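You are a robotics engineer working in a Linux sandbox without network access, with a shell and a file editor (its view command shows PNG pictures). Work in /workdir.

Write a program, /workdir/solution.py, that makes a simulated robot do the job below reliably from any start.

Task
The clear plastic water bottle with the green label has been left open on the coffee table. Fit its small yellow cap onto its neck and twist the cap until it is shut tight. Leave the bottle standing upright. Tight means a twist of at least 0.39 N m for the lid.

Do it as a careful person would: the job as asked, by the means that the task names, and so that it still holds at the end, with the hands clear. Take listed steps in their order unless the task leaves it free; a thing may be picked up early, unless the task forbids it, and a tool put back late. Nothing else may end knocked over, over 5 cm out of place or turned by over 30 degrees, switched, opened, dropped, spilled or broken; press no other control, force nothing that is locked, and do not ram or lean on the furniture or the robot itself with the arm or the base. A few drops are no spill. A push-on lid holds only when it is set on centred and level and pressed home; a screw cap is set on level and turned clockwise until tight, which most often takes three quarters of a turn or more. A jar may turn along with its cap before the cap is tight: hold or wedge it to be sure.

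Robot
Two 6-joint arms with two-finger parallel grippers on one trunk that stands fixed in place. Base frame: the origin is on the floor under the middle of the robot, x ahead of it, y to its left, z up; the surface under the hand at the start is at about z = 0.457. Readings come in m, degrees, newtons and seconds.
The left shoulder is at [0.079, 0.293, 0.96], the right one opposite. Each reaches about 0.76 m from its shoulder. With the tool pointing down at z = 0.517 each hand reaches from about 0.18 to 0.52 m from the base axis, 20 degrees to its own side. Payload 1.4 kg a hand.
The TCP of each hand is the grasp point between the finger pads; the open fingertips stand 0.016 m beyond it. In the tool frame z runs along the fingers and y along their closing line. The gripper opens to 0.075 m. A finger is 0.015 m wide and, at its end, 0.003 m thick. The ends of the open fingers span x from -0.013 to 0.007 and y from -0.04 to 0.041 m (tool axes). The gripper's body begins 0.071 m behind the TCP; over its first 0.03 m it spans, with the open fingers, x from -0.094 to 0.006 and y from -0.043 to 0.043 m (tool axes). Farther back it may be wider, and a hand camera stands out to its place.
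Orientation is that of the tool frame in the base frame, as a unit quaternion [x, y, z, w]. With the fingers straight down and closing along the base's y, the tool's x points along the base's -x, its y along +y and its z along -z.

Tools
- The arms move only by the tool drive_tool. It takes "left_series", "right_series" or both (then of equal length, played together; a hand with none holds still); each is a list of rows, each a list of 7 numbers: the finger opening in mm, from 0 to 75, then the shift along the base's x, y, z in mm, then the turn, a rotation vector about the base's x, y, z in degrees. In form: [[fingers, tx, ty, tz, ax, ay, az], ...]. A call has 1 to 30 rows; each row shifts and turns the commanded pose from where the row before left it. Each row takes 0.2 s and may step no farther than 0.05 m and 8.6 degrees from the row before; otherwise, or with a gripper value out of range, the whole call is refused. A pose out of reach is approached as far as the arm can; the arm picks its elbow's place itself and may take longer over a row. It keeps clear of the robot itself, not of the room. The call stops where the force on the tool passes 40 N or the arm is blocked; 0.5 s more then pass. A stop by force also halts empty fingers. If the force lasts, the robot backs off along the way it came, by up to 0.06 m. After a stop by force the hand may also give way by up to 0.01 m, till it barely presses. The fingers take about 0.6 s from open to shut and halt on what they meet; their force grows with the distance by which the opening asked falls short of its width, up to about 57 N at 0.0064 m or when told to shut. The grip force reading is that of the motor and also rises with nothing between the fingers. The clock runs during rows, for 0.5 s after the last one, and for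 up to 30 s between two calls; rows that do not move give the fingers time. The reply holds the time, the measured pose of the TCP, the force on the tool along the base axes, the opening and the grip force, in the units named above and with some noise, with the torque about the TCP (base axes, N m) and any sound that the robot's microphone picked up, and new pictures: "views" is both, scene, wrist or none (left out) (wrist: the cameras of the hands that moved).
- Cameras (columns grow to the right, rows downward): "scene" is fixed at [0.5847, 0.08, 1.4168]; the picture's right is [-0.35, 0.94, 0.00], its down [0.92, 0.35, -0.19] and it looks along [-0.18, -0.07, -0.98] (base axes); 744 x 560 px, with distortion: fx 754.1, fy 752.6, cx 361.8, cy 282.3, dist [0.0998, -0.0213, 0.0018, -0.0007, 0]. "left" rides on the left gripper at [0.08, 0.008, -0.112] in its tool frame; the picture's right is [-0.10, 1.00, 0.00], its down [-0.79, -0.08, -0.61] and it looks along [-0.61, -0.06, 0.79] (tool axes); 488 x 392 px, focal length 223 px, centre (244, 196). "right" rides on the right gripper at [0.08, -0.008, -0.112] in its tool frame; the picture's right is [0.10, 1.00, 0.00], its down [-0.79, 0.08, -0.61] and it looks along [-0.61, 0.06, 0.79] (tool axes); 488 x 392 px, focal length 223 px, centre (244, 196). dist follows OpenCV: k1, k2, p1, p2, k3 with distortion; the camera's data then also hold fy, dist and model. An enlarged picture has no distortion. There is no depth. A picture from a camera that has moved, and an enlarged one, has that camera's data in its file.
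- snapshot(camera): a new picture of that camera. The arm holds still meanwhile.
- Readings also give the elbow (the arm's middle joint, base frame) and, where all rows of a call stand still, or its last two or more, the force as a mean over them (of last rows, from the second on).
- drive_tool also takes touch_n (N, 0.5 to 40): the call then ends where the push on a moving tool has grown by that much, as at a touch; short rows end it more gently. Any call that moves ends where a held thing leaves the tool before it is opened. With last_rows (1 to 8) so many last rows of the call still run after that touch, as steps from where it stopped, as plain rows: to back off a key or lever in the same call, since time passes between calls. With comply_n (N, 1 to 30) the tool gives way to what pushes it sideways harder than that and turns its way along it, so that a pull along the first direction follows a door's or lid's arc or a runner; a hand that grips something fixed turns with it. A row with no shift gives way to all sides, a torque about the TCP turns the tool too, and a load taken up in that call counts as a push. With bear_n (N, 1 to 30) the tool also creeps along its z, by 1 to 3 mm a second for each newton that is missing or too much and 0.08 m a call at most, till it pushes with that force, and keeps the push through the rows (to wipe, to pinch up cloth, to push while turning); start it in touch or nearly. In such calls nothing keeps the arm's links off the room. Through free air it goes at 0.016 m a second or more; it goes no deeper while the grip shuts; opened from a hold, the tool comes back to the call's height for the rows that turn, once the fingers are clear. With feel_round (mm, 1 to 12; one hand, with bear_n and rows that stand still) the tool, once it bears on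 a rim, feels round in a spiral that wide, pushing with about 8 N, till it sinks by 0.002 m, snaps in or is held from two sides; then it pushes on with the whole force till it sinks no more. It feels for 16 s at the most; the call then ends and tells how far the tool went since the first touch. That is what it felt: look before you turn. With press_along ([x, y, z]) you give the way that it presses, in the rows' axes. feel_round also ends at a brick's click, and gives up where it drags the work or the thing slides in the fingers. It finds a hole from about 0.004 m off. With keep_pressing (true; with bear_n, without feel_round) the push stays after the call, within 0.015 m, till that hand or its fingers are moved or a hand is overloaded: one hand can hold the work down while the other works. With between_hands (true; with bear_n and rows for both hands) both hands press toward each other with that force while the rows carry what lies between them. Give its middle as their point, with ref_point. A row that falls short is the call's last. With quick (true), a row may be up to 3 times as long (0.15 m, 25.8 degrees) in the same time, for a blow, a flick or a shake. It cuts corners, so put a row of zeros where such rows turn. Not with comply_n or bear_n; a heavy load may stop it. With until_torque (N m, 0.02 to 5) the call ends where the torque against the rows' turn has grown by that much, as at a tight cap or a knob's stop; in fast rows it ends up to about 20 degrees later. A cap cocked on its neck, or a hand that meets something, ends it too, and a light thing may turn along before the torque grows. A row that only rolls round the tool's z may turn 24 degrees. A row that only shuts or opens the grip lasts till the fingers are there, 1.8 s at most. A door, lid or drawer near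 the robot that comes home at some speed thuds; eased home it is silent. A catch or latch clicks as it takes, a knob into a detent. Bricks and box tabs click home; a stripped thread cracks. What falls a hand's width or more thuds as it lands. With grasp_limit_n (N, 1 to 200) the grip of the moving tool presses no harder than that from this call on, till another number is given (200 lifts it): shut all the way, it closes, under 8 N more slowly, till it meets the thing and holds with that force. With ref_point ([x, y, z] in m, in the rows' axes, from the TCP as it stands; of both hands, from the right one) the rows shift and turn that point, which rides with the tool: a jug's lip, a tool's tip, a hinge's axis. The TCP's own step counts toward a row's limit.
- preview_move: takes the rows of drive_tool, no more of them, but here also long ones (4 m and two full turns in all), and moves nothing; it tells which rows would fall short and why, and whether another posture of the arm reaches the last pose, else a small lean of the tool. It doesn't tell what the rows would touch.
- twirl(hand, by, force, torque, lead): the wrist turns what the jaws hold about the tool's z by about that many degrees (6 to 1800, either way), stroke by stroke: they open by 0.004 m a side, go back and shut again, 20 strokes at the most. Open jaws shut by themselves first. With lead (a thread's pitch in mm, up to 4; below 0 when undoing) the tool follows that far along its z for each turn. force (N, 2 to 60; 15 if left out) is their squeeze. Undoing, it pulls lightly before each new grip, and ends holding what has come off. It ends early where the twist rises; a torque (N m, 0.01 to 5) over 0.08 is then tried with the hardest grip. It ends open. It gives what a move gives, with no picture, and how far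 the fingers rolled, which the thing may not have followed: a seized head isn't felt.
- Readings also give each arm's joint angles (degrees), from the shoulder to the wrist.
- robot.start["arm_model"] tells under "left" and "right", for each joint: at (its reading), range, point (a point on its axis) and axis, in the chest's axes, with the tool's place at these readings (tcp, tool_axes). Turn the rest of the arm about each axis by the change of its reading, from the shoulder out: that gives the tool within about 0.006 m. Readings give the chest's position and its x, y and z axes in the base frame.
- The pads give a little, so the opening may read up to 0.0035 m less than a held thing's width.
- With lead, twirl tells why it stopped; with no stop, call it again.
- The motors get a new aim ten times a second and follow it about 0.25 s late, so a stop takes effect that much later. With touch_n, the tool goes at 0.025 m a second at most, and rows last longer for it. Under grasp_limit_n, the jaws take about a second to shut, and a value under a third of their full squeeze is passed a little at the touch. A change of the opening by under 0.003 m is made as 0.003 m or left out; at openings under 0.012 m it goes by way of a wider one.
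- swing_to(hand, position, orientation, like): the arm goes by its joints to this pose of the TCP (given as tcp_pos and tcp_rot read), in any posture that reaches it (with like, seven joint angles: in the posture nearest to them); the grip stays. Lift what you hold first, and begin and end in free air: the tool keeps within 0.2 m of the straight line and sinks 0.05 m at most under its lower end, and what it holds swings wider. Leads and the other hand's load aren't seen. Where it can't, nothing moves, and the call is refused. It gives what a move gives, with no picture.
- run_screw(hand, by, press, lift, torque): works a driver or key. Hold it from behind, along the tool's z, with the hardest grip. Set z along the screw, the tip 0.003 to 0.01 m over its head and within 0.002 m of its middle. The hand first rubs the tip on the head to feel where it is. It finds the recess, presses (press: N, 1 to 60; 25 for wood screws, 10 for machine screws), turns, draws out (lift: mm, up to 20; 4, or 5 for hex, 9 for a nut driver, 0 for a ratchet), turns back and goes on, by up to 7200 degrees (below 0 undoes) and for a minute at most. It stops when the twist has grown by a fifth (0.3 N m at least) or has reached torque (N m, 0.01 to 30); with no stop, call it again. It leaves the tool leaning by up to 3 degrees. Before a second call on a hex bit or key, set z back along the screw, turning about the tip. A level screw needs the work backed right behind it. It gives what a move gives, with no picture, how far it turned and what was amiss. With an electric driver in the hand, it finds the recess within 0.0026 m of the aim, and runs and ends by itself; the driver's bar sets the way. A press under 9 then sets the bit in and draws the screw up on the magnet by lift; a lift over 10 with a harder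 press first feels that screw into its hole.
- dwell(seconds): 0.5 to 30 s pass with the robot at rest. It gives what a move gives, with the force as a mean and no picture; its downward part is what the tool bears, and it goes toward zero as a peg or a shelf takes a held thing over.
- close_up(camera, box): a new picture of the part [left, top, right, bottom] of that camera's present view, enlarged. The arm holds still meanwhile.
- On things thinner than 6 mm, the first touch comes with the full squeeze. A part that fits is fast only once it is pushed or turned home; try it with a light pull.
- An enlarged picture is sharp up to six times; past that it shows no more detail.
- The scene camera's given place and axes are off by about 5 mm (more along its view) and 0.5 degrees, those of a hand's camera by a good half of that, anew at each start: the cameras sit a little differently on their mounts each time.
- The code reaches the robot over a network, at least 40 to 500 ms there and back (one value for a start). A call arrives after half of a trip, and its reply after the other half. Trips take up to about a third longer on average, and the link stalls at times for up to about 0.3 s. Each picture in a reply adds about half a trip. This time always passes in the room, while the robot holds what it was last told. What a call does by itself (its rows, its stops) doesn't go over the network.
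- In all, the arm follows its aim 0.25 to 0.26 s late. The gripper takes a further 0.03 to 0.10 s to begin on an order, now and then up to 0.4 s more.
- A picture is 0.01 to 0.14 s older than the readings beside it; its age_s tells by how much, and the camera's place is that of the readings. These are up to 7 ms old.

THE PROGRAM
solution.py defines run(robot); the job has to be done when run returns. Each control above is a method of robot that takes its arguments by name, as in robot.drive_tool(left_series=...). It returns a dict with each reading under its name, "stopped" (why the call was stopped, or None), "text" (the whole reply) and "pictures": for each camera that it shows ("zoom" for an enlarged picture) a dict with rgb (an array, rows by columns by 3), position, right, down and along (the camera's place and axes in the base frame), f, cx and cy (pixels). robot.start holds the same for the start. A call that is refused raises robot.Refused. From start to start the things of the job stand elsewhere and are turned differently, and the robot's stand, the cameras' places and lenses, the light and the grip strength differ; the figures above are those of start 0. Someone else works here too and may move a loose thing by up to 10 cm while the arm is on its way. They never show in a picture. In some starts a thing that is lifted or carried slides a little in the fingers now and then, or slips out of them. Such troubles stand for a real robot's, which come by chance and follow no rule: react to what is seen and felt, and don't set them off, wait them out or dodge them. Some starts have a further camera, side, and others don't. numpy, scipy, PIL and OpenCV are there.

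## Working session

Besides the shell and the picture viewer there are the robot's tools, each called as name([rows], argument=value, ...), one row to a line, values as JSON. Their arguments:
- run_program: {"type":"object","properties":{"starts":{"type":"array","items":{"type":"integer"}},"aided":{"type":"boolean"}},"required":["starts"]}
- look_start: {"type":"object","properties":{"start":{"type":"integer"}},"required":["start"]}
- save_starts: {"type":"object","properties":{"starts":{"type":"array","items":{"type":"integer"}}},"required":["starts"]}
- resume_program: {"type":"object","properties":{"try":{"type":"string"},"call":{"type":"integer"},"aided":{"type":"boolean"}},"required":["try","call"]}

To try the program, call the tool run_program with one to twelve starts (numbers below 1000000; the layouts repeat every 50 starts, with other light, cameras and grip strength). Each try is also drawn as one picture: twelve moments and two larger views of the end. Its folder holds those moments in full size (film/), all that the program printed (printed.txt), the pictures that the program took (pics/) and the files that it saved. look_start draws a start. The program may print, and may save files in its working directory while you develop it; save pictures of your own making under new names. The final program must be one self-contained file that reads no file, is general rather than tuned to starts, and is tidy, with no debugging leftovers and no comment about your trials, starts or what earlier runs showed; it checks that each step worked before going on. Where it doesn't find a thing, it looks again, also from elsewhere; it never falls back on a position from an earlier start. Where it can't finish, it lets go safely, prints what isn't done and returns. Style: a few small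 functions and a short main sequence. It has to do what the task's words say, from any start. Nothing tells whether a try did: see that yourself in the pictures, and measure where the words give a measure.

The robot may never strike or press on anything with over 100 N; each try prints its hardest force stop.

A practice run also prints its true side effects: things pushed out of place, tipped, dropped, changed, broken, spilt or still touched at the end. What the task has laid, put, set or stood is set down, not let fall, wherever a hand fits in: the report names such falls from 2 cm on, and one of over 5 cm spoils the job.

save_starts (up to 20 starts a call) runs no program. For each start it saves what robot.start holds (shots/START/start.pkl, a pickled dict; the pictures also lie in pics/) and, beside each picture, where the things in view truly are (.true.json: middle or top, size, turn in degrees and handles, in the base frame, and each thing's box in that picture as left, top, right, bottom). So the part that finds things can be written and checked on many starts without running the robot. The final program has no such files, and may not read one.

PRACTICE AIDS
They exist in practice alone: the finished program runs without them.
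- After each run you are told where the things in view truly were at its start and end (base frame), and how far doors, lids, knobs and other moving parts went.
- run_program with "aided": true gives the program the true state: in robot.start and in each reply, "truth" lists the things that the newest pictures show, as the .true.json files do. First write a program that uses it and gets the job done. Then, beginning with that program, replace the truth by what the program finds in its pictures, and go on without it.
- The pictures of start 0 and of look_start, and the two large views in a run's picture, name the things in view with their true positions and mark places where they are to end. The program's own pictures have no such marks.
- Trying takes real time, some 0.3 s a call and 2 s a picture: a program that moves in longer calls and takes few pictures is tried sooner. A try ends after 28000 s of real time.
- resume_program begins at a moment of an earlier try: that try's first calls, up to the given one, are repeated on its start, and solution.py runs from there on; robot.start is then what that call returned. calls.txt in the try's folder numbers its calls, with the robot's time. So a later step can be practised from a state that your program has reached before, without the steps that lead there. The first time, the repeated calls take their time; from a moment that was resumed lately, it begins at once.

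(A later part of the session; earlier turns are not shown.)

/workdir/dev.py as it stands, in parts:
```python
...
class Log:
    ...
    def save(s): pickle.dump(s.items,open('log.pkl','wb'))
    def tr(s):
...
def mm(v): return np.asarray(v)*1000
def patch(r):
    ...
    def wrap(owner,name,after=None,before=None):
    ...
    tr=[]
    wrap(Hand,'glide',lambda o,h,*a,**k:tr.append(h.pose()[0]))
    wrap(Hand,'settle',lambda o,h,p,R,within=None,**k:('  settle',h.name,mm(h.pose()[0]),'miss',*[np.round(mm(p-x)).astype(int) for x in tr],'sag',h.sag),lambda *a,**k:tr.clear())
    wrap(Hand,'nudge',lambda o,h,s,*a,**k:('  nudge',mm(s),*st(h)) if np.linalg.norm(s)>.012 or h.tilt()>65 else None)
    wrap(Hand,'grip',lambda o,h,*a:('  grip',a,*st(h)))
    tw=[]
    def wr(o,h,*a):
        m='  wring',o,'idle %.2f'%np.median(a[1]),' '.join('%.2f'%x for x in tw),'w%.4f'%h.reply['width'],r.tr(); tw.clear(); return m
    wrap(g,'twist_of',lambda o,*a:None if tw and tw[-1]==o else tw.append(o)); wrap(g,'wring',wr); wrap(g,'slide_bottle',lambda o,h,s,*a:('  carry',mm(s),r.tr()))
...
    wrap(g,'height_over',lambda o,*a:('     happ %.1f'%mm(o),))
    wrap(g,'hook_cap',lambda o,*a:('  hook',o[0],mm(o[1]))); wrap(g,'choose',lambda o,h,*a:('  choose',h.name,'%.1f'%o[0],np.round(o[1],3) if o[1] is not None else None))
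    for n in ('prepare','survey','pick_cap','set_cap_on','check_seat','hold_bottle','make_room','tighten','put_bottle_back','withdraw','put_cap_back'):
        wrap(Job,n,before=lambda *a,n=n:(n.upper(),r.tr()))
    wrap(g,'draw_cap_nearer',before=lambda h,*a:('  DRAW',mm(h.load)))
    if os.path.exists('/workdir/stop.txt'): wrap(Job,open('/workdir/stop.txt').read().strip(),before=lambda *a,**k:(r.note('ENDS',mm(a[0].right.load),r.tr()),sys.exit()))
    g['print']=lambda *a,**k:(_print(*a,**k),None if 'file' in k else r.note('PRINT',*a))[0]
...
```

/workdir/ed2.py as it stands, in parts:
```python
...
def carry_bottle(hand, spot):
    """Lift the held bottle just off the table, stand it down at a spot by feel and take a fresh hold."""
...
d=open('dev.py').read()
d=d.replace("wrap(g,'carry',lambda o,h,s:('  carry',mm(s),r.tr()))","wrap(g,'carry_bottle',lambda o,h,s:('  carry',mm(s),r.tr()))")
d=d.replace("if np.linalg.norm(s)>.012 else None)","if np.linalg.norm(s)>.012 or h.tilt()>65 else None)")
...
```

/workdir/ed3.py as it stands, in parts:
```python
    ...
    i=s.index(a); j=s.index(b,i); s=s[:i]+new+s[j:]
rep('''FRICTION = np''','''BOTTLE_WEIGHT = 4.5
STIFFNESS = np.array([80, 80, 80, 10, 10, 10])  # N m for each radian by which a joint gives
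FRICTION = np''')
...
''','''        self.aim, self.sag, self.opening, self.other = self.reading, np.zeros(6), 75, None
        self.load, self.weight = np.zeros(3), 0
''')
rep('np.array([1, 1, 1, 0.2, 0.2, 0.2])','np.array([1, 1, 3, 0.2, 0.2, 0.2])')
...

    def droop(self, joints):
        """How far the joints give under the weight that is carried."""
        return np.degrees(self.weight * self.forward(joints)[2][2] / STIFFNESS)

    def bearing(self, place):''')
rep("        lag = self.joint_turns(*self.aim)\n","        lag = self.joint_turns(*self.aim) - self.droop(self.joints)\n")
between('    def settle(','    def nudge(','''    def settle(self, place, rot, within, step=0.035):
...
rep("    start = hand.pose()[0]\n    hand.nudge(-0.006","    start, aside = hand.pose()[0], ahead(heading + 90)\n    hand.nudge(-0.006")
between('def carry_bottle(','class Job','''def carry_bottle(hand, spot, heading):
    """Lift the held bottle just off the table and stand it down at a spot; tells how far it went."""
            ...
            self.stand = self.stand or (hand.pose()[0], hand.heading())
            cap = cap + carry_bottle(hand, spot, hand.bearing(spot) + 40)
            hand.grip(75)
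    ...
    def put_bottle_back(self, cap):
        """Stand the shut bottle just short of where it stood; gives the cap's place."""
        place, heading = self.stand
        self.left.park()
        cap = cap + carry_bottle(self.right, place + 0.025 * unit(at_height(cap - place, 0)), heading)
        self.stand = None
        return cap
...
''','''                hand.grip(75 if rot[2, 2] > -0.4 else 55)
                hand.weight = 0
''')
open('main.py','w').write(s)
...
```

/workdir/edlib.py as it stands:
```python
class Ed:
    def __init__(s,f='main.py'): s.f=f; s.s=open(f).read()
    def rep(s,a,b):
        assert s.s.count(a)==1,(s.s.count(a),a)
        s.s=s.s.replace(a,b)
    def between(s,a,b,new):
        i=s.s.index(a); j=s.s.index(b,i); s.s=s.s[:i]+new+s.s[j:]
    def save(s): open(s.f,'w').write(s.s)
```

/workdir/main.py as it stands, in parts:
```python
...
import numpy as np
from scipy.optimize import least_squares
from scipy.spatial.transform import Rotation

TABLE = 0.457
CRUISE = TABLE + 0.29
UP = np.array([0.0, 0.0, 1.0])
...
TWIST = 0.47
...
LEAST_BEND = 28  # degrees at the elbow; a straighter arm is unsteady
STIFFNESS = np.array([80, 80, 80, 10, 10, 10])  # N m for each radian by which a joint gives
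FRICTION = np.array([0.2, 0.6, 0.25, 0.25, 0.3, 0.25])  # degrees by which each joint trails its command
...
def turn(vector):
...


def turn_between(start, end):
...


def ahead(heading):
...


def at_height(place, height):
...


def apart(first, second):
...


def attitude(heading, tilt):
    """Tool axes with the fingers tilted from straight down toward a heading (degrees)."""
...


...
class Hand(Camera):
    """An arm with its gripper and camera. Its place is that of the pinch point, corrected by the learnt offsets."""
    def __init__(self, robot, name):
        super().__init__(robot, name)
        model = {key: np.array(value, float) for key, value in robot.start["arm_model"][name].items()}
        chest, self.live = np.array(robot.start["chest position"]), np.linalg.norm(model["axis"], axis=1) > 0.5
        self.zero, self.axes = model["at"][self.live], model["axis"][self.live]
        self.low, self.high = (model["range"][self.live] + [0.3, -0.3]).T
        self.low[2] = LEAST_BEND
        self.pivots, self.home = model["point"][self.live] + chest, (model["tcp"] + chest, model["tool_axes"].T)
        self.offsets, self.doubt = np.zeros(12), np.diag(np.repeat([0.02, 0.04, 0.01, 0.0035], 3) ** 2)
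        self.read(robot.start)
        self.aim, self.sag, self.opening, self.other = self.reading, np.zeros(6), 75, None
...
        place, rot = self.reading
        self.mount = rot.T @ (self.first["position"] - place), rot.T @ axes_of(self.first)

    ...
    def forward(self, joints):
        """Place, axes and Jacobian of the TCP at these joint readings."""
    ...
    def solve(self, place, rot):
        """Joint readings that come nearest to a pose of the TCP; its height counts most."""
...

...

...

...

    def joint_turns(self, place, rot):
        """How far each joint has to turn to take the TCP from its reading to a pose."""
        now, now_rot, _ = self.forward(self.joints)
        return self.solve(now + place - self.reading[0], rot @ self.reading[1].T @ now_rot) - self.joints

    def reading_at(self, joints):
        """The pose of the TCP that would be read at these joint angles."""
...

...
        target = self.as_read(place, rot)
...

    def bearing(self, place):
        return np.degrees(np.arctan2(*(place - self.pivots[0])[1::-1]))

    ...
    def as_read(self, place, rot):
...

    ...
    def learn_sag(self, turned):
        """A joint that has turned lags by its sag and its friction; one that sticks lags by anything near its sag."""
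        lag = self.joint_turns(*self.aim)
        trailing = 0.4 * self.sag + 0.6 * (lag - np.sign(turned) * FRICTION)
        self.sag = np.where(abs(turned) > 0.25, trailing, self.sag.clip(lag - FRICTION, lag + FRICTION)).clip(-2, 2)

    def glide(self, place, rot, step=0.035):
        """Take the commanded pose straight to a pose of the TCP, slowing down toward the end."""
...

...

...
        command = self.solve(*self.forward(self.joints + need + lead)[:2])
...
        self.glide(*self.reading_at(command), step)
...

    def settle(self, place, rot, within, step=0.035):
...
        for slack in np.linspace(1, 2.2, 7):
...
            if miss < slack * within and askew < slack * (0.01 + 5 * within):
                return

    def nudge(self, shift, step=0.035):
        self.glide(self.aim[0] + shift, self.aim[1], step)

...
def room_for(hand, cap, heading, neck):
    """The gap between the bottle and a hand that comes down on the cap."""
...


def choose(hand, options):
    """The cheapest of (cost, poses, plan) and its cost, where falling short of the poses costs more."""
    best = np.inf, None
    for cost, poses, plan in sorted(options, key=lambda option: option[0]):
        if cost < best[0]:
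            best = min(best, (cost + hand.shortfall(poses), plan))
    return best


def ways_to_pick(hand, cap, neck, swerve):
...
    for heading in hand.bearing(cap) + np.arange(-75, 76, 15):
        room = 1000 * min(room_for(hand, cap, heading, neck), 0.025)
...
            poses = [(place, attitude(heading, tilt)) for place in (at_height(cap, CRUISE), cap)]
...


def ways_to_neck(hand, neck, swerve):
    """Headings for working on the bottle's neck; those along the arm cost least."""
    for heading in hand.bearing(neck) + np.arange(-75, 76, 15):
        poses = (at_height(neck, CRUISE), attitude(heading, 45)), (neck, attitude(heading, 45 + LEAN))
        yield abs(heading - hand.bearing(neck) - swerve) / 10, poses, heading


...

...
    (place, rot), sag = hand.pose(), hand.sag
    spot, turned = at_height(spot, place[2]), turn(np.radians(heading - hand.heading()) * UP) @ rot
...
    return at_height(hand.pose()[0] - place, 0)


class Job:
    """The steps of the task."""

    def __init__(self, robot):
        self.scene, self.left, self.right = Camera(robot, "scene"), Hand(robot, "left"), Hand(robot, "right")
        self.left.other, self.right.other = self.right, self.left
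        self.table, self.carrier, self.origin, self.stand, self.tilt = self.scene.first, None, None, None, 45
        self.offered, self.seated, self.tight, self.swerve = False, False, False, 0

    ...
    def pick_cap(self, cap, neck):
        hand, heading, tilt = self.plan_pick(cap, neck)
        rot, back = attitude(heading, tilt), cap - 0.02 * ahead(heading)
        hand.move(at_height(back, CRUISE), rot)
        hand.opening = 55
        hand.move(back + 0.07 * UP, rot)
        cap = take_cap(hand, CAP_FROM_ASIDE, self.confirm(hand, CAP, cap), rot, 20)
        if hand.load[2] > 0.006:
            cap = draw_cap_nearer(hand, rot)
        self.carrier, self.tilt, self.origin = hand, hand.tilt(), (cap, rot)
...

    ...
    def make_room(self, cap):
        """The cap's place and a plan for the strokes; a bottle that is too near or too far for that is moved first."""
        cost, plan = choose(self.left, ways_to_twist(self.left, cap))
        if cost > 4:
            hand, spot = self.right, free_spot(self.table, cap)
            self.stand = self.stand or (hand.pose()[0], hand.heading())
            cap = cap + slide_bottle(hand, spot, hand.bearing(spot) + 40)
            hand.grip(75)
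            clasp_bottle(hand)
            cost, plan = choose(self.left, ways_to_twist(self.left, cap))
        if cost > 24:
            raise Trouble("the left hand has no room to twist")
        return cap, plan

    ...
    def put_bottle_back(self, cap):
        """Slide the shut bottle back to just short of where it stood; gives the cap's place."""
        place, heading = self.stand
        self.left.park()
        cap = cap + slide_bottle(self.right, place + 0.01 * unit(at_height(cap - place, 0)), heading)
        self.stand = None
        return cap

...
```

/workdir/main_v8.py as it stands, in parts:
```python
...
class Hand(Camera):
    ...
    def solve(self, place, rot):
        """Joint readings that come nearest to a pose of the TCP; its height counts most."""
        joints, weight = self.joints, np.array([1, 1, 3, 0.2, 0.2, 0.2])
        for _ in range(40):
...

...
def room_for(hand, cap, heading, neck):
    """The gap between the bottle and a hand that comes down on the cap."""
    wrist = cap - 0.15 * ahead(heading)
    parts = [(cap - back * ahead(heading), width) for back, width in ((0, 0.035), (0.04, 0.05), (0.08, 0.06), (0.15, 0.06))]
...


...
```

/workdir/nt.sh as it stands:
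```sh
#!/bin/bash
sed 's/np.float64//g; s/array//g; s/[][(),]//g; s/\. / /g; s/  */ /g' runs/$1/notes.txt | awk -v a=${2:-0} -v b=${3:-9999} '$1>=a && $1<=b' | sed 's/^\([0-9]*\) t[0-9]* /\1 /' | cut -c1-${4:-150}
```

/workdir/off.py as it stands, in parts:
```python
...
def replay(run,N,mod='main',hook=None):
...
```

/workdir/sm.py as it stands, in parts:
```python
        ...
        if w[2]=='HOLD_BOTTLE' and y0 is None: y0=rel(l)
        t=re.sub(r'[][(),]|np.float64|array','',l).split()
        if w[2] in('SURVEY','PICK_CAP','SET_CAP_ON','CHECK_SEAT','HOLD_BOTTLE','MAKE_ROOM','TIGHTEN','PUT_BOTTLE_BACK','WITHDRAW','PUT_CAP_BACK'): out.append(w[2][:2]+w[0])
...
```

resume_program(try="033_start100", call=78, aided=true)

```text
start 100: the program ran to its end; ended at 105 s after 6 calls; force stops 0; side effects: water bottle was pushed out of place; water bottle is still touched; picture: runs/034_start100/film.png
truly, at the start (base frame, m): water bottle middle [0.564, 0.136, 0.563], turned 72.0 degrees; cologne pump middle [0.452, 0.298, 0.621], slid to -0.0 (shut 0.0, open 0.014); lemon cologne bottle middle [0.46, 0.29, 0.526], turned -135.0 degrees; turkish delight middle [0.569, 0.441, 0.478], turned -135.0 degrees; turkish delight middle [0.59, 0.42, 0.478], turned -119.0 degrees; turkish delight middle [0.611, 0.399, 0.478], turned -103.0 degrees; backgammon checker middle [0.224, 0.334, 0.469], turned -135.0 degrees; lid middle [0.587, -0.049, 0.463], turned -135.0 degrees; backgammon checker middle [0.199, 0.309, 0.469], turned -135.0 degrees; turkish delight middle [0.591, 0.464, 0.478], turned -127.0 degrees; meze plate middle [0.601, 0.431, 0.47], turned -135.0 degrees; turkish delight middle [0.612, 0.443, 0.478], turned -111.0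 degrees; turkish delight middle [0.634, 0.421, 0.478], turned -96.0 degrees; television remote channel three key middle [0.659, 0.167, 0.477], slid to -0.0 (shut 0.0, open 0.003); television remote channel one key middle [0.676, 0.184, 0.477], slid to -0.0 (shut 0.0, open 0.003); backgammon checker middle [0.444, 0.554, 0.469], turned -135.0 degrees
truly, at the end (base frame, m): water bottle middle [0.513, 0.09, 0.564], turned 72.0 degrees; lid middle [0.514, 0.089, 0.67], turned -120.0 degrees; television remote channel three key middle [0.659, 0.167, 0.477], slid to -0.0 (shut 0.0, open 0.003); television remote channel four key middle [0.676, 0.15, 0.477], slid to -0.0 (shut 0.0, open 0.003); cologne pump middle [0.452, 0.298, 0.621], slid to -0.0 (shut 0.0, open 0.014); television remote channel one key middle [0.676, 0.184, 0.477], slid to -0.0 (shut 0.0, open 0.003); lemon cologne bottle middle [0.46, 0.29, 0.526], turned -135.0 degrees; television remote channel two key middle [0.693, 0.167, 0.477], slid to -0.0 (shut 0.0, open 0.003); television remote softer key middle [0.697, 0.205, 0.477], slid to -0.0 (shut 0.0, open 0.003); television remote last channel key middle [0.714, 0.188, 0.477], slid to -0.0 (shut 0.0, open 0.003); television remote middle [0.714, 0.205, 0.466], turned -45.0 degrees; television remote louder key middle [0.72, 0.228, 0.477], slid to -0.0 (shut 0.0, open 0.003); air conditioner remote power key middle [0.764, 0.085, 0.477], slid to -0.0 (shut 0.0, open 0.003); television remote next channel key middle [0.737, 0.211, 0.477], slid to -0.0 (shut 0.0, open 0.003); television remote mute key middle [0.743, 0.234, 0.477], slid to -0.0 (shut 0.0, open 0.003); television remote power key middle [0.758, 0.249, 0.477], slid to -0.0 (shut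 0.0, open 0.003)
truly, parts that move: cologne pump slides from 0 (shut) to 14 (open) mm: -0 at the start, -0 to -0 on the way, -0 at the end; television remote channel three key slides from 0 (shut) to 3 (open) mm: -0 at the start, -0 to -0 on the way, -0 at the end; television remote channel one key slides from 0 (shut) to 3 (open) mm: -0 at the start, -0 to -0 on the way, -0 at the end; television remote channel four key slides from 0 (shut) to 3 (open) mm: -0 at the start, -0 to -0 on the way, -0 at the end; air conditioner remote power key slides from 0 (shut) to 3 (open) mm: -0 at the start, -0 to -0 on the way, -0 at the end; television remote channel two key slides from 0 (shut) to 3 (open) mm: -0 at the start, -0 to -0 on the way, -0 at the end; television remote last channel key slides from 0 (shut) to 3 (open) mm: -0 at the start, -0 to -0 on the way, -0 at the end; television remote softer key slides from 0 (shut) to 3 (open) mm: -0 at the start, -0 to -0 on the way, -0 at the end
4 [1.1, 1.0, 5, 0.35, -0.5, 0] lag [ -6.1  -4.4 -16.3] moved [-2.1 -1.6  1.5] [ 37.8 114.3   0.   34.7 -54.   73.   -2. ] None
4 [1.1, 1.0, 5, 0.35, -0.5, 0] lag [-11.7 -11.  -35.8] moved [-3.3 -4.2  2. ] [ 37.7 112.1   0.   38.7 -54.9  73.1  -2.1] None
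4 [1.1, 1.0, 5, 0.35, -0.5, 0] lag [-16.9 -16.1 -54.8] moved [-4.1 -5.3  3. ] [ 37.7 110.5   0.   41.4 -55.2  73.2  -2.1] None
4 [1.1, 1.0, 5, 0.35, -0.5, 0] lag [-23.3 -19.9 -76.9] moved [-6.1 -5.1  0.9] [ 37.8 110.    0.   42.1 -54.6  73.2  -2. ] stopped in row 4 (right hand): the arm was blocked; the commanded pose is now the measured one
4 [1.1, 1.0, 5, 0.35, -0.5, 0] lag [ -6.4  -6.  -19.4] moved [-8.1 -7.1  1.5] [ 37.8 108.8   0.   44.8 -56.   73.2  -2.3] None
8 [-5, -5, 0, 0, 0, 0] lag [ -7.9  -5.3 -19.9] moved [-49.6 -46.4   1. ] [ 37.2  99.6   0.   71.8 -73.5  72.9  -2.5] None
```

```bash
cd /workdir; cat > e.py <<'E'
from edlib import Ed
e=Ed()
e.rep("from scipy.spatial.transform import Rotation\n","from scipy.optimize import least_squares\nfrom scipy.spatial.transform import Rotation\n")
e.rep("BOTTLE_WEIGHT = 4.5\n","BORNE = 2.7  # N of the bottle's weight that the hand takes while sliding it\n")
e.rep("        self.load, self.weight = np.zeros(3), 0\n","        self.load = np.zeros(3)\n")
e.between("        joints, weight = self.joints, np.array([1, 1, 3","    def joint_turns(",'''        weight = np.array([1, 1, 3, 0.2, 0.2, 0.2])

        def miss(joints):
            now, now_rot, _ = self.forward(joints)
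            return weight * np.r_[now - place, turn_between(rot, now_rot)]

        def slope(joints):
            return np.radians(weight[:, None] * self.forward(joints)[2])

        return least_squares(miss, self.joints.clip(self.low, self.high), slope, (self.low, self.high), max_nfev=40).x

''')
e.between("    def droop(self","    def bearing(",'''    def gap(self, place, rot):
        """How far from a place the joints' ranges leave the hand."""
        target = self.as_read(place, rot)
        return np.linalg.norm(self.forward(self.solve(*target))[0] - target[0])

''')
e.rep("lag = self.joint_turns(*self.aim) - self.droop(self.joints)","lag = self.joint_turns(*self.aim)")
e.between("    def settle(self","    def nudge(",'''    def approach(self, place, rot, step, weight=0):
        """Go toward a pose, leading the joints by their sag, friction and load; gives the reading to be expected."""
        need = self.joint_turns(*self.as_read(place, rot))
        droop = np.degrees(weight * self.forward(self.joints + need)[2][2] / STIFFNESS)
        lead = self.sag + droop + FRICTION * (need / 0.15).clip(-1, 1)
        command = self.solve(*self.forward(self.joints + need + lead)[:2])
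        expected = self.reading_at(command - lead)
        self.glide(*self.reading_at(command), step)
        return expected

    def settle(self, place, rot, within, step=0.035):
        """Go about that near to a pose, or to the nearest in reach."""
        for slack in np.linspace(1, 2.2, 7):
            goal, goal_rot = self.approach(place, rot, step)
            miss, askew = np.linalg.norm(goal - self.reading[0]), np.linalg.norm(turn_between(self.reading[1], goal_rot))
            if miss < slack * within and askew < slack * (0.01 + 5 * within):
                return

''')
e.between("    wrist = cap - 0.15 * ahead(heading)","def choose(",'''    way, aside = ahead(heading), ahead(heading + 90)
    fingertips = [(cap + side * 0.027 * aside, 0.012) for side in (1, -1)]
    body = [(cap - back * way, width) for back, width in ((0.04, 0.05), (0.08, 0.06), (0.15, 0.06))]
    forearm = body[-1][0] - 0.08 * ahead(hand.bearing(body[-1][0])), 0.05
    return min(apart(middle, neck) - width for middle, width in (*fingertips, *body, forearm)) - 0.032


''')
e.between("def ways_to_pick(","def ways_to_neck(",'''def ways_to_pick(hand, cap, neck, swerve):
    """Headings for taking the cap, dearer close to the bottle; the tilt is flatter where that reaches farther."""
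    beyond = cap + 0.005 * ahead(hand.bearing(cap))
    for heading in hand.bearing(cap) + np.arange(-75, 76, 15):
        room = 1000 * min(room_for(hand, cap, heading, neck), 0.025)
        if room > -5:
            tilt = min((45, 48, 51), key=lambda tilt: tilt + 2000 * hand.gap(beyond, attitude(heading, tilt)))
            poses = [(place, attitude(heading, tilt)) for place in (at_height(cap, CRUISE), cap)]
            yield 25 - room + abs(heading - hand.bearing(cap) - swerve) / 20, poses, (heading, tilt)


''')
e.between("def carry_bottle(","class Job:",'''def slide_bottle(hand, spot, heading):
    """Slide the held bottle to a spot with much of its weight taken off the table; tells how far it went."""
    (place, rot), sag = hand.pose(), hand.sag
    spot, turned = at_height(spot, place[2]), turn(np.radians(heading - hand.heading()) * UP) @ rot
    for pose, weight in ((place, rot), BORNE), ((spot, turned), BORNE), ((spot, turned), 0):
        hand.approach(*pose, 0.01, weight)
        hand.sag = sag
    return at_height(hand.pose()[0] - place, 0)


''')
e.rep("cap = cap + carry_bottle(hand, spot,","cap = cap + slide_bottle(hand, spot,")
e.rep("cap = cap + carry_bottle(self.right, place + 0.025 * unit","cap = cap + slide_bottle(self.right, place + 0.01 * unit")
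e.rep('"""Stand the shut bottle just short of where it stood;','"""Slide the shut bottle back to just short of where it stood;')
e.rep("                hand.weight = 0\n","")
e.rep('''hand.tilt(), (cap, rot)
        hand.nudge(0.03 * UP, step=0.015)''','''hand.tilt(), (cap, rot)
        hand.nudge(0.03 * UP - 0.015 * ahead(heading), step=0.015)''')
e.save()
d=Ed('dev.py'); d.rep("'carry_bottle'","'slide_bottle'")
d.rep("    wrap(g,'height_over'","    wrap(Hand,'approach',lambda o,h,p,R,step,*w:('  appr',w,mm(h.pose()[0]),'miss',mm(p-h.pose()[0]),'lag',mm(h.reading[0]-h.aim[0]),'tilt %.1f'%h.tilt(),r.tr()) if w else None)\n    wrap(g,'height_over'"); d.save()
E
python3 e.py; cat main.py dev.py > solution.py
cat > t9.py <<'E'
from off import *
import time,main,main_v8
for run,n in (('033_start103',50),('033_start103',11),('033_start100',11),('033_start113',40)):
    M,job,I=replay(run,n,'main_v8'); h=job.right
    new=main.Hand.__new__(main.Hand); new.__dict__=dict(h.__dict__)
    cap=np.array([.5893,-.0567,.4646]) if '113' not in run else np.array([.406,.071,.4635])
    for tilt in 45,48,51:
        rot=M.attitude(24.7,tilt); T=h.as_read(cap,rot)
        for x in h,new:
            t=time.time(); j=x.solve(*T); t=time.time()-t; p,R,_=x.forward(j)
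            print(run,n,tilt,j,(p-T[0])*1000,np.degrees(M.turn_between(T[1],R)),'%.0f ms'%(t*1000))
    t=time.time(); print([(round(c),np.round(p)) for c,_,p in main.ways_to_pick(new,cap,np.array([.595,.043,.657]) if '113' not in run else np.array([.391,.12,.657]),0)],time.time()-t)
E
python3 t9.py | sed 's/np.float64//g; s/array//g'
```

```text
033_start103 50 45 [ 25.5 117.7  28.   -4.   90.5   0.5] [-26.7 -12.7 -12. ] [-1.4  3.   0. ] 13 ms
033_start103 50 45 [ 25.5 117.4  28.   -8.7  90.5   0.5] [-8.9 -4.3  0.8] [ 0.7 -1.5  0. ] 10 ms
033_start103 50 48 [ 25.5 117.7  29.2 -12.3  90.5   0.5] [-6.6 -3.1  0.8] [ 0.3 -0.6  0. ] 13 ms
033_start103 50 48 [ 25.5 117.7  29.2 -12.3  90.5   0.5] [-6.6 -3.1  0.8] [ 0.3 -0.6  0. ] 9 ms
033_start103 50 51 [ 25.5 117.7  31.7 -17.4  90.5   0.5] [-5.2 -2.5  0.7] [ 0.2 -0.3  0. ] 13 ms
033_start103 50 51 [ 25.5 117.7  31.7 -17.4  90.5   0.5] [-5.2 -2.5  0.7] [ 0.2 -0.3  0. ] 9 ms
[(31, ([-35.,  45.])), (13, ([-20.,  45.])), (2, ([-5., 45.])), (1, ([10., 48.])), (0, ([25., 48.])), (1, ([40., 48.])), (2, ([55., 45.])), (2, ([70., 45.])), (3, ([85., 45.])), (4, ([100.,  45.]))] 0.5433506965637207
033_start103 11 45 [ 25.4 117.5  28.   -9.1  90.5   0.2] [-10.7  -5.1   0.9] [ 0.8 -1.7  0. ] 13 ms
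033_start103 11 45 [ 25.4 117.5  28.   -9.1  90.5   0.2] [-10.7  -5.1   0.9] [ 0.8 -1.7  0. ] 14 ms
033_start103 11 48 [ 25.4 117.7  29.2 -12.6  90.5   0.2] [-8.6 -4.1  1. ] [ 0.4 -0.8  0. ] 13 ms
033_start103 11 48 [ 25.4 117.7  29.2 -12.6  90.5   0.2] [-8.6 -4.1  1. ] [ 0.4 -0.8  0. ] 13 ms
033_start103 11 51 [ 25.4 117.7  31.7 -17.6  90.5   0.2] [-7.5 -3.5  0.9] [ 0.2 -0.4  0. ] 13 ms
033_start103 11 51 [ 25.4 117.7  31.7 -17.6  90.5   0.2] [-7.5 -3.5  0.9] [ 0.2 -0.4  0. ] 13 ms
[(31, ([-35.,  45.])), (13, ([-20.,  45.])), (2, ([-5., 45.])), (1, ([10., 48.])), (0, ([25., 48.])), (1, ([40., 48.])), (2, ([55., 45.])), (2, ([70., 45.])), (3, ([85., 45.])), (4, ([100.,  45.]))] 0.7652449607849121
033_start100 11 45 [ 25.8 108.2  46.7 -22.2  92.5   1.2] [-0. -0.  0.] [-0.  0. -0.] 2 ms
033_start100 11 45 [ 25.8 108.2  46.7 -22.2  92.5   1.2] [-0. -0.  0.] [ 0. -0.  0.] 8 ms
033_start100 11 48 [ 25.8 108.2  49.8 -28.3  92.5   1.2] [0. 0. 0.] [-0.  0. -0.] 2 ms
033_start100 11 48 [ 25.8 108.2  49.8 -28.3  92.5   1.2] [-0. -0.  0.] [0. 0. 0.] 8 ms
033_start100 11 51 [ 25.8 108.6  52.  -34.   92.6   1.2] [0. 0. 0.] [-0.  0. -0.] 2 ms
033_start100 11 51 [ 25.8 108.6  52.  -34.   92.6   1.2] [-0. -0.  0.] [-0.  0.  0.] 8 ms
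[(31, ([-35.,  45.])), (13, ([-20.,  48.])), (2, ([-5., 45.])), (1, ([10., 45.])), (0, ([25., 45.])), (1, ([40., 45.])), (2, ([55., 45.])), (2, ([70., 48.])), (3, ([85., 45.])), (4, ([100.,  45.]))] 0.6843705177307129
close_bottle: stopped in row 9 (right hand): the held thing left the tool; the commanded pose is now the measured one
033_start113 40 45 [ 49.5  98.6  77.4 -38.3 106.4  18. ] [0. 0. 0.] [-0.  0. -0.] 2 ms
033_start113 40 45 [ 49.5  98.6  77.4 -38.3 106.4  18. ] [-0. -0.  0.] [-0.  0. -0.] 5 ms
033_start113 40 48 [ 50.   99.7  78.5 -43.4 107.7  17.5] [0. 0. 0.] [-0.  0. -0.] 2 ms
033_start113 40 48 [ 50.   99.7  78.5 -43.4 107.7  17.5] [-0. -0.  0.] [-0.  0. -0.] 5 ms
033_start113 40 51 [ 50.5 101.   79.2 -48.3 109.   16.8] [0. 0. 0.] [-0.  0. -0.] 2 ms
033_start113 40 51 [ 50.5 101.   79.2 -48.3 109.   16.8] [-0. -0.  0.] [-0.  0. -0.] 5 ms
[(26, ([77., 45.])), (20, ([92., 45.])), (19, ([107.,  45.])), (21, ([122.,  45.]))] 0.15369248390197754
```

```bash
cd /workdir; cat > e.py <<'E'
from edlib import Ed
e=Ed()
e.rep("tilt = min((45, 48, 51), key=lambda tilt: tilt + 2000 * hand.gap(beyond, attitude(heading, tilt)))","tilt = 48 if hand.gap(beyond, attitude(heading, 45)) > 0.002 else 45")
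e.save()
E
python3 e.py; cat main.py dev.py > solution.py
```

```text
(no output)
```

run_program(starts=[103,113,100,120], aided=true)

```text
start 103: the program ran to its end; ended at 234 s after 165 calls; force stops 0; side effects: none; picture: runs/035_start103/film.png
truly, at the start (base frame, m): water bottle middle [0.593, 0.05, 0.563], turned -73.0 degrees; cologne pump middle [0.452, 0.298, 0.621], slid to -0.0 (shut 0.0, open 0.014); lemon cologne bottle middle [0.46, 0.29, 0.526], turned -135.0 degrees; backgammon checker middle [0.224, 0.334, 0.469], turned -135.0 degrees; backgammon checker middle [0.199, 0.309, 0.469], turned -135.0 degrees
truly, at the end (base frame, m): water bottle middle [0.581, 0.054, 0.563], turned -72.0 degrees; cologne pump middle [0.452, 0.298, 0.621], slid to -0.0 (shut 0.0, open 0.014); lemon cologne bottle middle [0.46, 0.29, 0.526], turned -135.0 degrees; backgammon checker middle [0.224, 0.334, 0.469], turned -135.0 degrees; backgammon checker middle [0.199, 0.309, 0.469], turned -135.0 degrees; die middle [0.272, 0.484, 0.471], turned -80.0 degrees; lid middle [0.581, 0.054, 0.667], turned -30.0 degrees; die middle [0.269, 0.523, 0.471], turned -115.0 degrees; backgammon case middle [0.266, 0.512, 0.471], turned -45.0 degrees
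truly, parts that move: cologne pump slides from 0 (shut) to 14 (open) mm: -0 at the start, -0 to -0 on the way, -0 at the end; television remote channel three key slides from 0 (shut) to 3 (open) mm: -0 at the start, -0 to -0 on the way, -0 at the end; television remote channel four key slides from 0 (shut) to 3 (open) mm: -0 at the start, -0 to -0 on the way, -0 at the end; television remote channel one key slides from 0 (shut) to 3 (open) mm: -0 at the start, -0 to -0 on the way, -0 at the end; television remote channel two key slides from 0 (shut) to 3 (open) mm: -0 at the start, -0 to -0 on the way, -0 at the end; air conditioner remote power key slides from 0 (shut) to 3 (open) mm: -0 at the start, -0 to -0 on the way, -0 at the end; television remote last channel key slides from 0 (shut) to 3 (open) mm: -0 at the start, -0 to -0 on the way, -0 at the end; air conditioner remote warmer key slides from 0 (shut) to 3 (open) mm: -0 at the start, -0 to -0 on the way, -0 at the end

start 113: the program ran to its end; ended at 187 s after 128 calls; force stops 0; side effects: none; picture: runs/035_start113/film.png
truly, at the start (base frame, m): water bottle middle [0.391, 0.12, 0.563], turned -134.0 degrees; cologne pump middle [0.63, 0.191, 0.621], slid to -0.0 (shut 0.0, open 0.014); lid middle [0.48, -0.15, 0.463], turned 180.0 degrees
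truly, at the end (base frame, m): water bottle middle [0.398, 0.131, 0.563], turned -156.0 degrees; lid middle [0.398, 0.131, 0.667], turned -77.0 degrees; cologne pump middle [0.63, 0.191, 0.621], slid to -0.0 (shut 0.0, open 0.014); backgammon checker middle [0.459, 0.378, 0.469], turned 180.0 degrees; backgammon checker middle [0.494, 0.378, 0.469], turned 180.0 degrees
truly, parts that move: cologne pump slides from 0 (shut) to 14 (open) mm: -0 at the start, -0 to -0 on the way, -0 at the end; air conditioner remote power key slides from 0 (shut) to 3 (open) mm: -0 at the start, -0 to -0 on the way, -0 at the end; television remote channel four key slides from 0 (shut) to 3 (open) mm: -0 at the start, -0 to -0 on the way, -0 at the end; television remote channel three key slides from 0 (shut) to 3 (open) mm: -0 at the start, -0 to -0 on the way, -0 at the end; television remote channel two key slides from 0 (shut) to 3 (open) mm: -0 at the start, -0 to -0 on the way, -0 at the end; television remote channel one key slides from 0 (shut) to 3 (open) mm: -0 at the start, -0 to -0 on the way, -0 at the end; air conditioner remote cooler key slides from 0 (shut) to 3 (open) mm: -0 at the start, -0 to -0 on the way, -0 at the end; air conditioner remote warmer key slides from 0 (shut) to 3 (open) mm: -0 at the start, -0 to -0 on the way, -0 at the end

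start 100: the program ran to its end; ended at 234 s after 150 calls; force stops 0; side effects: none; picture: runs/035_start100/film.png
truly, at the start (base frame, m): water bottle middle [0.564, 0.136, 0.563], turned 72.0 degrees; cologne pump middle [0.452, 0.298, 0.621], slid to -0.0 (shut 0.0, open 0.014); lemon cologne bottle middle [0.46, 0.29, 0.526], turned -135.0 degrees; turkish delight middle [0.569, 0.441, 0.478], turned -135.0 degrees; turkish delight middle [0.59, 0.42, 0.478], turned -119.0 degrees; turkish delight middle [0.611, 0.399, 0.478], turned -103.0 degrees; backgammon checker middle [0.224, 0.334, 0.469], turned -135.0 degrees; lid middle [0.587, -0.049, 0.463], turned -135.0 degrees; backgammon checker middle [0.199, 0.309, 0.469], turned -135.0 degrees; turkish delight middle [0.591, 0.464, 0.478], turned -127.0 degrees; meze plate middle [0.601, 0.431, 0.47], turned -135.0 degrees; turkish delight middle [0.612, 0.443, 0.478], turned -111.0 degrees; turkish delight middle [0.634, 0.421, 0.478], turned -96.0 degrees; television remote channel three key middle [0.659, 0.167, 0.477], slid to -0.0 (shut 0.0, open 0.003); television remote channel one key middle [0.676, 0.184, 0.477], slid to -0.0 (shut 0.0, open 0.003); backgammon checker middle [0.444, 0.554, 0.469], turned -135.0 degrees
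truly, at the end (base frame, m): water bottle middle [0.555, 0.133, 0.563], turned 71.0 degrees; cologne pump middle [0.452, 0.298, 0.621], slid to -0.0 (shut 0.0, open 0.014); lid middle [0.555, 0.133, 0.667], turned -16.0 degrees; lemon cologne bottle middle [0.46, 0.29, 0.526], turned -135.0 degrees; backgammon checker middle [0.224, 0.334, 0.469], turned -135.0 degrees; backgammon checker middle [0.199, 0.309, 0.469], turned -135.0 degrees; die middle [0.272, 0.484, 0.471], turned -80.0 degrees; die middle [0.269, 0.523, 0.471], turned -115.0 degrees; backgammon case middle [0.266, 0.512, 0.471], turned -45.0 degrees
truly, parts that move: cologne pump slides from 0 (shut) to 14 (open) mm: -0 at the start, -0 to -0 on the way, -0 at the end; television remote channel three key slides from 0 (shut) to 3 (open) mm: -0 at the start, -0 to -0 on the way, -0 at the end; television remote channel one key slides from 0 (shut) to 3 (open) mm: -0 at the start, -0 to -0 on the way, -0 at the end; television remote channel four key slides from 0 (shut) to 3 (open) mm: -0 at the start, -0 to -0 on the way, -0 at the end; air conditioner remote power key slides from 0 (shut) to 3 (open) mm: -0 at the start, -0 to -0 on the way, -0 at the end; television remote channel two key slides from 0 (shut) to 3 (open) mm: -0 at the start, -0 to -0 on the way, -0 at the end; television remote last channel key slides from 0 (shut) to 3 (open) mm: -0 at the start, -0 to -0 on the way, -0 at the end; air conditioner remote warmer key slides from 0 (shut) to 3 (open) mm: -0 at the start, -0 to -0 on the way, -0 at the end

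start 120: the program ran to its end; ended at 247 s after 147 calls; force stops 0; side effects: none; picture: runs/035_start120/film.png
truly, at the start (base frame, m): water bottle middle [0.279, -0.013, 0.563], turned 138.0 degrees; cologne pump middle [0.345, 0.263, 0.621], slid to -0.0 (shut 0.0, open 0.014); lemon cologne bottle middle [0.354, 0.255, 0.526], turned -135.0 degrees
truly, at the end (base frame, m): water bottle middle [0.292, -0.009, 0.563], turned 137.0 degrees; cologne pump middle [0.345, 0.263, 0.621], slid to -0.0 (shut 0.0, open 0.014); lemon cologne bottle middle [0.354, 0.255, 0.526], turned -135.0 degrees; lid middle [0.292, -0.009, 0.667], turned 27.0 degrees; turkish delight middle [0.462, 0.406, 0.478], turned -135.0 degrees; turkish delight middle [0.484, 0.385, 0.478], turned -119.0 degrees; turkish delight middle [0.505, 0.363, 0.478], turned -103.0 degrees; turkish delight middle [0.485, 0.429, 0.478], turned -127.0 degrees; turkish delight middle [0.506, 0.407, 0.478], turned -111.0 degrees; meze plate middle [0.495, 0.396, 0.47], turned -135.0 degrees; turkish delight middle [0.528, 0.386, 0.478], turned -96.0 degrees; backgammon checker middle [0.338, 0.519, 0.469], turned -135.0 degrees; die middle [0.166, 0.449, 0.471], turned -80.0 degrees; backgammon checker middle [0.118, 0.299, 0.469], turned -135.0 degrees; backgammon checker middle [0.363, 0.544, 0.469], turned -135.0 degrees
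truly, parts that move: cologne pump slides from 0 (shut) to 14 (open) mm: -0 at the start, -0 to -0 on the way, -0 at the end; television remote channel four key slides from 0 (shut) to 3 (open) mm: -0 at the start, -0 to -0 on the way, -0 at the end; television remote channel three key slides from 0 (shut) to 3 (open) mm: -0 at the start, -0 to -0 on the way, -0 at the end; air conditioner remote power key slides from 0 (shut) to 3 (open) mm: -0 at the start, -0 to -0 on the way, -0 at the end; television remote channel two key slides from 0 (shut) to 3 (open) mm: -0 at the start, -0 to -0 on the way, -0 at the end; television remote channel one key slides from 0 (shut) to 3 (open) mm: -0 at the start, -0 to -0 on the way, -0 at the end; television remote last channel key slides from 0 (shut) to 3 (open) mm: -0 at the start, -0 to -0 on the way, -0 at the end; television remote softer key slides from 0 (shut) to 3 (open) mm: -0 at the start, -0 to -0 on the way, -0 at the end
```

```bash
cd /workdir; python3 sm.py 035 500; for s in 103 100 120; do echo == $s; ./nt.sh 035_start$s 0 999 170 | grep "appr\|carry"; done; ./nt.sh 035_start103 42 62 150 | grep -v "happ\|fingers \|grain"
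```

```text
100: [t233 555 133 667 t0 t0 turned 262] SU4 PI11 SE21 hT CH45 HO46 c(7.7 56.2 82 0.6) MA74 c(11.5 20 23.3 110) CARRY TI85 WF13:.08/.09 WT11:.52/.59 T:can't take that pose from this posture 0.0@124 WT2:.53/.72 T:can't take that pose from this posture 0.0@134 PU135 CARRY WI140 WI148
103: [t234 581 54 667 t0 t0 turned 265] SU4 PI11 c(25 24.7 48) c(41.9 -19.3 48) DRAW -5.9 -0. 6.9 SE43 hT CH67 HO68 c(2.7 32.5 78 0.6) MA83 c(396 20 44.2 140) CARRY TI95 WF13:-.01/.09 WT13:.57/.63 WT3:.62/.72 PU149 CARRY WI155 WI163
113: [t187 398 131 667 t0 t0 turned 263] SU4 PI17 SE28 hT CH48 HO49 MA59 TI60 WF13:.09/.07 WT13:.58/.67 WT2:.57/.69 WI116 WI126
120: [t246 292 -9 667 t0 t0 turned 261] SU4 PI11 SE21 c(3 82.8) hT CH51 HO52 MA63 c(510 0 45.1 130) CARRY TI74 WF13:.07/.14 WT14:.63/.66 WT2:.55/.68 PU129 CARRY WI134 c(3 82.4) WI145
== 103
89 appr 2.7 601.8 47.4 564.8 miss 0.1 -1.4 -0.8 lag -13.7 -5.5 -26 tilt 78.2 | lid 593 49 670 y-126 t0 bot 593 49 564 y-73 t0
91 appr 2.7 466.4 74.8 565.9 miss -6.4 1.2 -1.9 lag -9.3 -8.4 -22.8 tilt 78.5 | lid 464 71 670 y-77 t1 bot 465 70 564 y-23 t1
92 appr 0 464.6 74.9 565.6 miss -4.6 1.1 -1.6 lag 3 -3.4 -2.7 tilt 78.2 | lid 464 71 670 y-77 t1 bot 465 70 564 y-23 t1
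92 carry 460 76 457 | lid 464 71 670 y-77 t1 bot 465 70 564 y-23 t1
152 appr 2.7 462.4 76 564.5 miss 0.9 -1 0.3 lag -7.6 -5.9 -14.1 tilt 77.8 | lid 461 72 667 y19 t1 bot 461 71 564 y-23 t1
154 appr 2.7 589.4 52.7 564.1 miss 2.6 -5.1 0.7 lag -13 -6.1 -25 tilt 77.9 | lid 580 55 667 y-30 t0 bot 580 54 564 y-71 t0
155 appr 0 589.9 50.8 563.6 miss 2 -3.1 1.2 lag -3.3 4 -1.1 tilt 77.7 | lid 580 55 667 y-30 t0 bot 580 55 564 y-72 t0
155 carry 592 47.6 564 | lid 580 55 667 y-30 t0 bot 580 55 564 y-72 t0
== 100
80 appr 2.7 574.9 153.7 582.1 miss -2.5 -1.2 -1.5 lag -4.4 -4.1 -19.2 tilt 81.2 | lid 567 138 670 y-114 t1 bot 566 137 564 y70 t1
81 appr 2.7 462.1 92 582.2 miss -4.1 -2 -1.6 lag -6 -3.4 -16.6 tilt 82.0 | lid 456 76 670 y-87 t1 bot 458 77 564 y98 t1
82 appr 0 461.5 91.7 581.4 miss -3.5 -1.7 -0.8 lag 3.8 3.1 3.6 tilt 81.8 | lid 456 76 670 y-87 t1 bot 458 76 564 y98 t1
82 carry 458 90 457 | lid 456 76 670 y-87 t1 bot 458 76 564 y98 t1
124 TEXT "left hand out of reach approached as far as the arm can: row 1 row 1: the arm can't take that pose from this posture; short by 0.0 m and 4.0 degrees"
134 TEXT "left hand out of reach approached as far as the arm can: row 1 row 1: the arm can't take that pose from this posture; short by 0.0 m and 5.0 degrees"
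138 appr 2.7 460.2 90 580 miss 0.4 0.6 -0.1 lag -6.1 -4.9 -12.9 tilt 81.4 | lid 456 76 667 y12 t0 bot 457 75 564 y99 t0
139 appr 2.7 561.5 149.1 581.4 miss 2.3 -1.7 -1.5 lag -6.6 -4.6 -16.7 tilt 81.8 | lid 556 134 667 y-15 t0 bot 555 134 564 y72 t0
140 appr 0 561 149.2 580.2 miss 2.8 -1.8 -0.2 lag 3.9 5.8 14.8 tilt 82.0 | lid 555 134 667 y-15 t0 bot 555 134 564 y72 t0
140 carry 563.8 147.4 580.6 | lid 555 134 667 y-15 t0 bot 555 134 564 y72 t0
== 120
69 appr 2.7 275.9 -0.9 566.3 miss -0.4 0 -0.5 lag -4.4 -4.9 -9.9 tilt 77.5 | lid 279 -14 670 y-70 t0 bot 279 -13 564 y138 t0
70 appr 2.7 421.2 71.2 567.2 miss 0.8 -1.2 -1.4 lag -7 -6.5 -12.6 tilt 77.7 | lid 421 58 670 y-83 t0 bot 420 58 564 y126 t0
71 appr 0 420.6 70.2 566.3 miss 1.4 -0.2 -0.5 lag 0.5 1.5 2 tilt 77.7 | lid 420 58 670 y-83 t0 bot 420 58 564 y126 t0
71 carry 422 70 457 | lid 420 58 670 y-83 t0 bot 420 58 564 y126 t0
132 appr 2.7 424.3 69.5 567 miss -2.9 0.5 -0.6 lag -7.8 -8.1 -17.6 tilt 77.8 | lid 421 58 667 y15 t0 bot 422 58 564 y126 t0
133 appr 2.7 289.6 3.7 566.4 miss -4.9 -0.7 -0.1 lag -4.3 -5.2 -14.3 tilt 77.3 | lid 289 -8 667 y27 t1 bot 291 -8 564 y138 t1
134 appr 0 287.4 4 566 miss -2.7 -0.9 0.4 lag 6.6 2.9 1.9 tilt 77.4 | lid 289 -8 667 y27 t1 bot 290 -8 564 y138 t1
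134 carry 284.7 3 565.8 | lid 289 -8 667 y27 t1 bot 290 -8 564 y138 t1
42 grip 0 20 right 560.4 -69.3 465.6 lag 5.3 1.1 5.2 F -2.3 -0.7 4.7 w 0.0307 15.9
43 nudge -13.6 -6.3 30 right 535 -79.6 480.6 lag -6.9 -3.5 -8.8 F 2.8 0.5 -5.2 w 0.0307 15.9
43 SET_CAP_ON | lid 534 -73 478 y-134 t2 bot 593 50 563 y-73 t0
44 nudge 0 0 266.4 right 544.7 -75.8 749.4 lag -0.3 -1 -7.7 F 3.1 0.5 -3.3 w 0.0307 16.4
45 choose right 0.0 32.693
48 measure bottle ok 595.6 43.1 657.1 d 0.9 -0.3 0.1 lean 0 -0 q0.83 l0.83 | lid 590 49 745 y-127 t3 bot 593 50 563 y-73 t0
51 rel -1.2 1.5 38.5 L 0.2 -7.1 T -1.1 1.9 37.0 t7/0 N -0.1 0.3 0.9 lag 2.5 ld 3.2 0.0 0.8 q 87 87
53 rel -0.5 1.5 36.0 L 0.2 -7.2 T -0.3 1.4 35.0 t8/0 N -0.1 -0.9 0.3 lag 4.8 ld 3.3 0.2 0.6 q 90 87
55 rel -0.9 1.5 32.3 L 0.2 -7.5 T -0.3 1.4 31.0 t8/0 N -0.3 -1.3 0.2 lag 6.2 ld 3.6 0.3 0.7 q 87 86
57 rel -0.4 1.5 28.6 L 0.1 -7.9 T -0.3 1.4 28.0 t8/0 N -0.2 0.0 0.5 lag 7.8 ld 3.5 0.5 0.6 q 88 85
59 rel -1.9 1.5 23.8 L 0.3 -7.8 T -1.7 1.1 23.0 t8/0 N -0.2 -1.2 0.1 lag 7.6 ld 3.4 1.7 0.5 q 87 86
61 rel -1.0 0.9 19.6 L 0.3 -7.8 T -0.8 0.5 18.0 t9/0 N 0.1 -0.7 0.1 lag 9.5 ld 3.6 1.2 0.5 q 82 87
```

```bash
cd /workdir; echo "033_start113 31" > replay.txt; python3 - <<'E'
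from off import *
M,job,I=replay('033_start113',31); print('ok',job.carrier and job.carrier.name)
E
./nt.sh 033_start113 26 41 170 | grep -v "fingers \|grain"; sed -n 28,34p runs/033_start113/calls.txt | cut -c1-100
```

```text
close_bottle: stopped in row 9 (right hand): the held thing left the tool; the commanded pose is now the measured one
ok None
26 settle right 482 -128.6 459.1 miss -1 -1 0 sag -0 -0 -0.1 0.5 -0 -0.2
27 grip 0 20 right 481.4 -127.7 458.5 lag 4.8 1.1 4.5 F -1.0 -0.4 3.0 w 0.0307 16.5
28 nudge 0 0 30 right 470.3 -131.6 476 lag -6.3 -2.6 -7.9 F 1.6 0.8 -4.9 w 0.0307 17.1
28 SET_CAP_ON | lid 468 -152 480 y180 t1 bot 391 120 563 y-134 t0
29 nudge 0 0 271 right 478.3 -129.1 751.1 lag 0.1 -0.8 -4.4 F 2.0 0.0 -2.9 w 0.0305 15.6
30 choose right 0.0 52.236
31 STOP stopped in row 9 right hand: the held thing left the tool; the commanded pose is now the measured one
31 TEXT 'heard: thud'
31 PRINT close_bottle: stopped in row 9 right hand: the held thing left the tool; the commanded pose is now the measured one
31 WITHDRAW | lid 406 71 463 y-151 t0 bot 391 120 563 y-134 t0
32 grip 55 right 406.9 88.2 753.8 lag 0.1 -0.1 0 F 0.4 0.0 -0.6 w 0.0546 0.0
33 SURVEY | lid 406 71 463 y-151 t0 bot 391 120 563 y-134 t0
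35 measure bottle ok 387.7 128.6 633.8 d -4.3 4.6 -23.2 lean 0 0 q0.58 l0.94 | lid 406 71 463 y-151 t0 bot 391 120 563 y-134 t0
36 measure cap ok 402.8 79.5 434.6 d -4.2 6.5 -28.9 lean -0 0 q0.89 l1.00 | lid 406 71 463 y-151 t0 bot 391 120 563 y-134 t0
39 measure bottle ok 394.9 134.8 648.7 d 2.9 4.8 -8.3 lean 0 -0 q0.72 l0.91 | lid 406 71 463 y-151 t0 bot 391 120 563 y-134 t0
40 measure cap ok 410.4 80.5 448.8 d 1.9 1.5 -14.7 lean -0 -0 q0.68 l1.00 | lid 406 71 463 y-151 t0 bot 391 120 563 y-134 t0
40 PICK_CAP | lid 406 71 463 y-151 t0 bot 391 120 563 y-134 t0
40 choose right inf None
41 choose left inf None
41 PRINT close_bottle: no hand reaches the cap
41 WITHDRAW | lid 406 71 463 y-151 t0 bot 391 120 563 y-134 t0
41 SURVEY | lid 406 71 463 y-151 t0 bot 391 120 563 y-134 t0
28 45.8 s drive_tool
29 49.0 s drive_tool
30 49.1 s preview_move
31 51.9 s drive_tool
32 53.3 s drive_tool
33 57.1 s drive_tool
34 57.2 s close_up
```

resume_program(try="033_start113", call=31, aided=true)

```text
start 113: the program ran to its end; ended at 233 s after 121 calls; force stops 0; side effects: none; picture: runs/036_start113/film.png
truly, at the start (base frame, m): water bottle middle [0.391, 0.12, 0.563], turned -134.0 degrees; cologne pump middle [0.63, 0.191, 0.621], slid to -0.0 (shut 0.0, open 0.014); lid middle [0.48, -0.15, 0.463], turned 180.0 degrees
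truly, at the end (base frame, m): water bottle middle [0.398, 0.132, 0.563], turned -156.0 degrees; lid middle [0.398, 0.132, 0.667], turned -128.0 degrees; cologne pump middle [0.63, 0.191, 0.621], slid to -0.0 (shut 0.0, open 0.014); backgammon checker middle [0.459, 0.378, 0.469], turned 180.0 degrees; backgammon checker middle [0.494, 0.378, 0.469], turned 180.0 degrees
truly, parts that move: cologne pump slides from 0 (shut) to 14 (open) mm: -0 at the start, -0 to -0 on the way, -0 at the end; air conditioner remote power key slides from 0 (shut) to 3 (open) mm: -0 at the start, -0 to -0 on the way, -0 at the end; television remote channel four key slides from 0 (shut) to 3 (open) mm: -0 at the start, -0 to -0 on the way, -0 at the end; television remote channel three key slides from 0 (shut) to 3 (open) mm: -0 at the start, -0 to -0 on the way, -0 at the end; television remote channel two key slides from 0 (shut) to 3 (open) mm: -0 at the start, -0 to -0 on the way, -0 at the end; television remote channel one key slides from 0 (shut) to 3 (open) mm: -0 at the start, -0 to -0 on the way, -0 at the end; air conditioner remote warmer key slides from 0 (shut) to 3 (open) mm: -0 at the start, -0 to -0 on the way, -0 at the end; air conditioner remote cooler key slides from 0 (shut) to 3 (open) mm: -0 at the start, -0 to -0 on the way, -0 at the end
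close_bottle: stopped in row 9 (right hand): the held thing left the tool; the commanded pose is now the measured one
```

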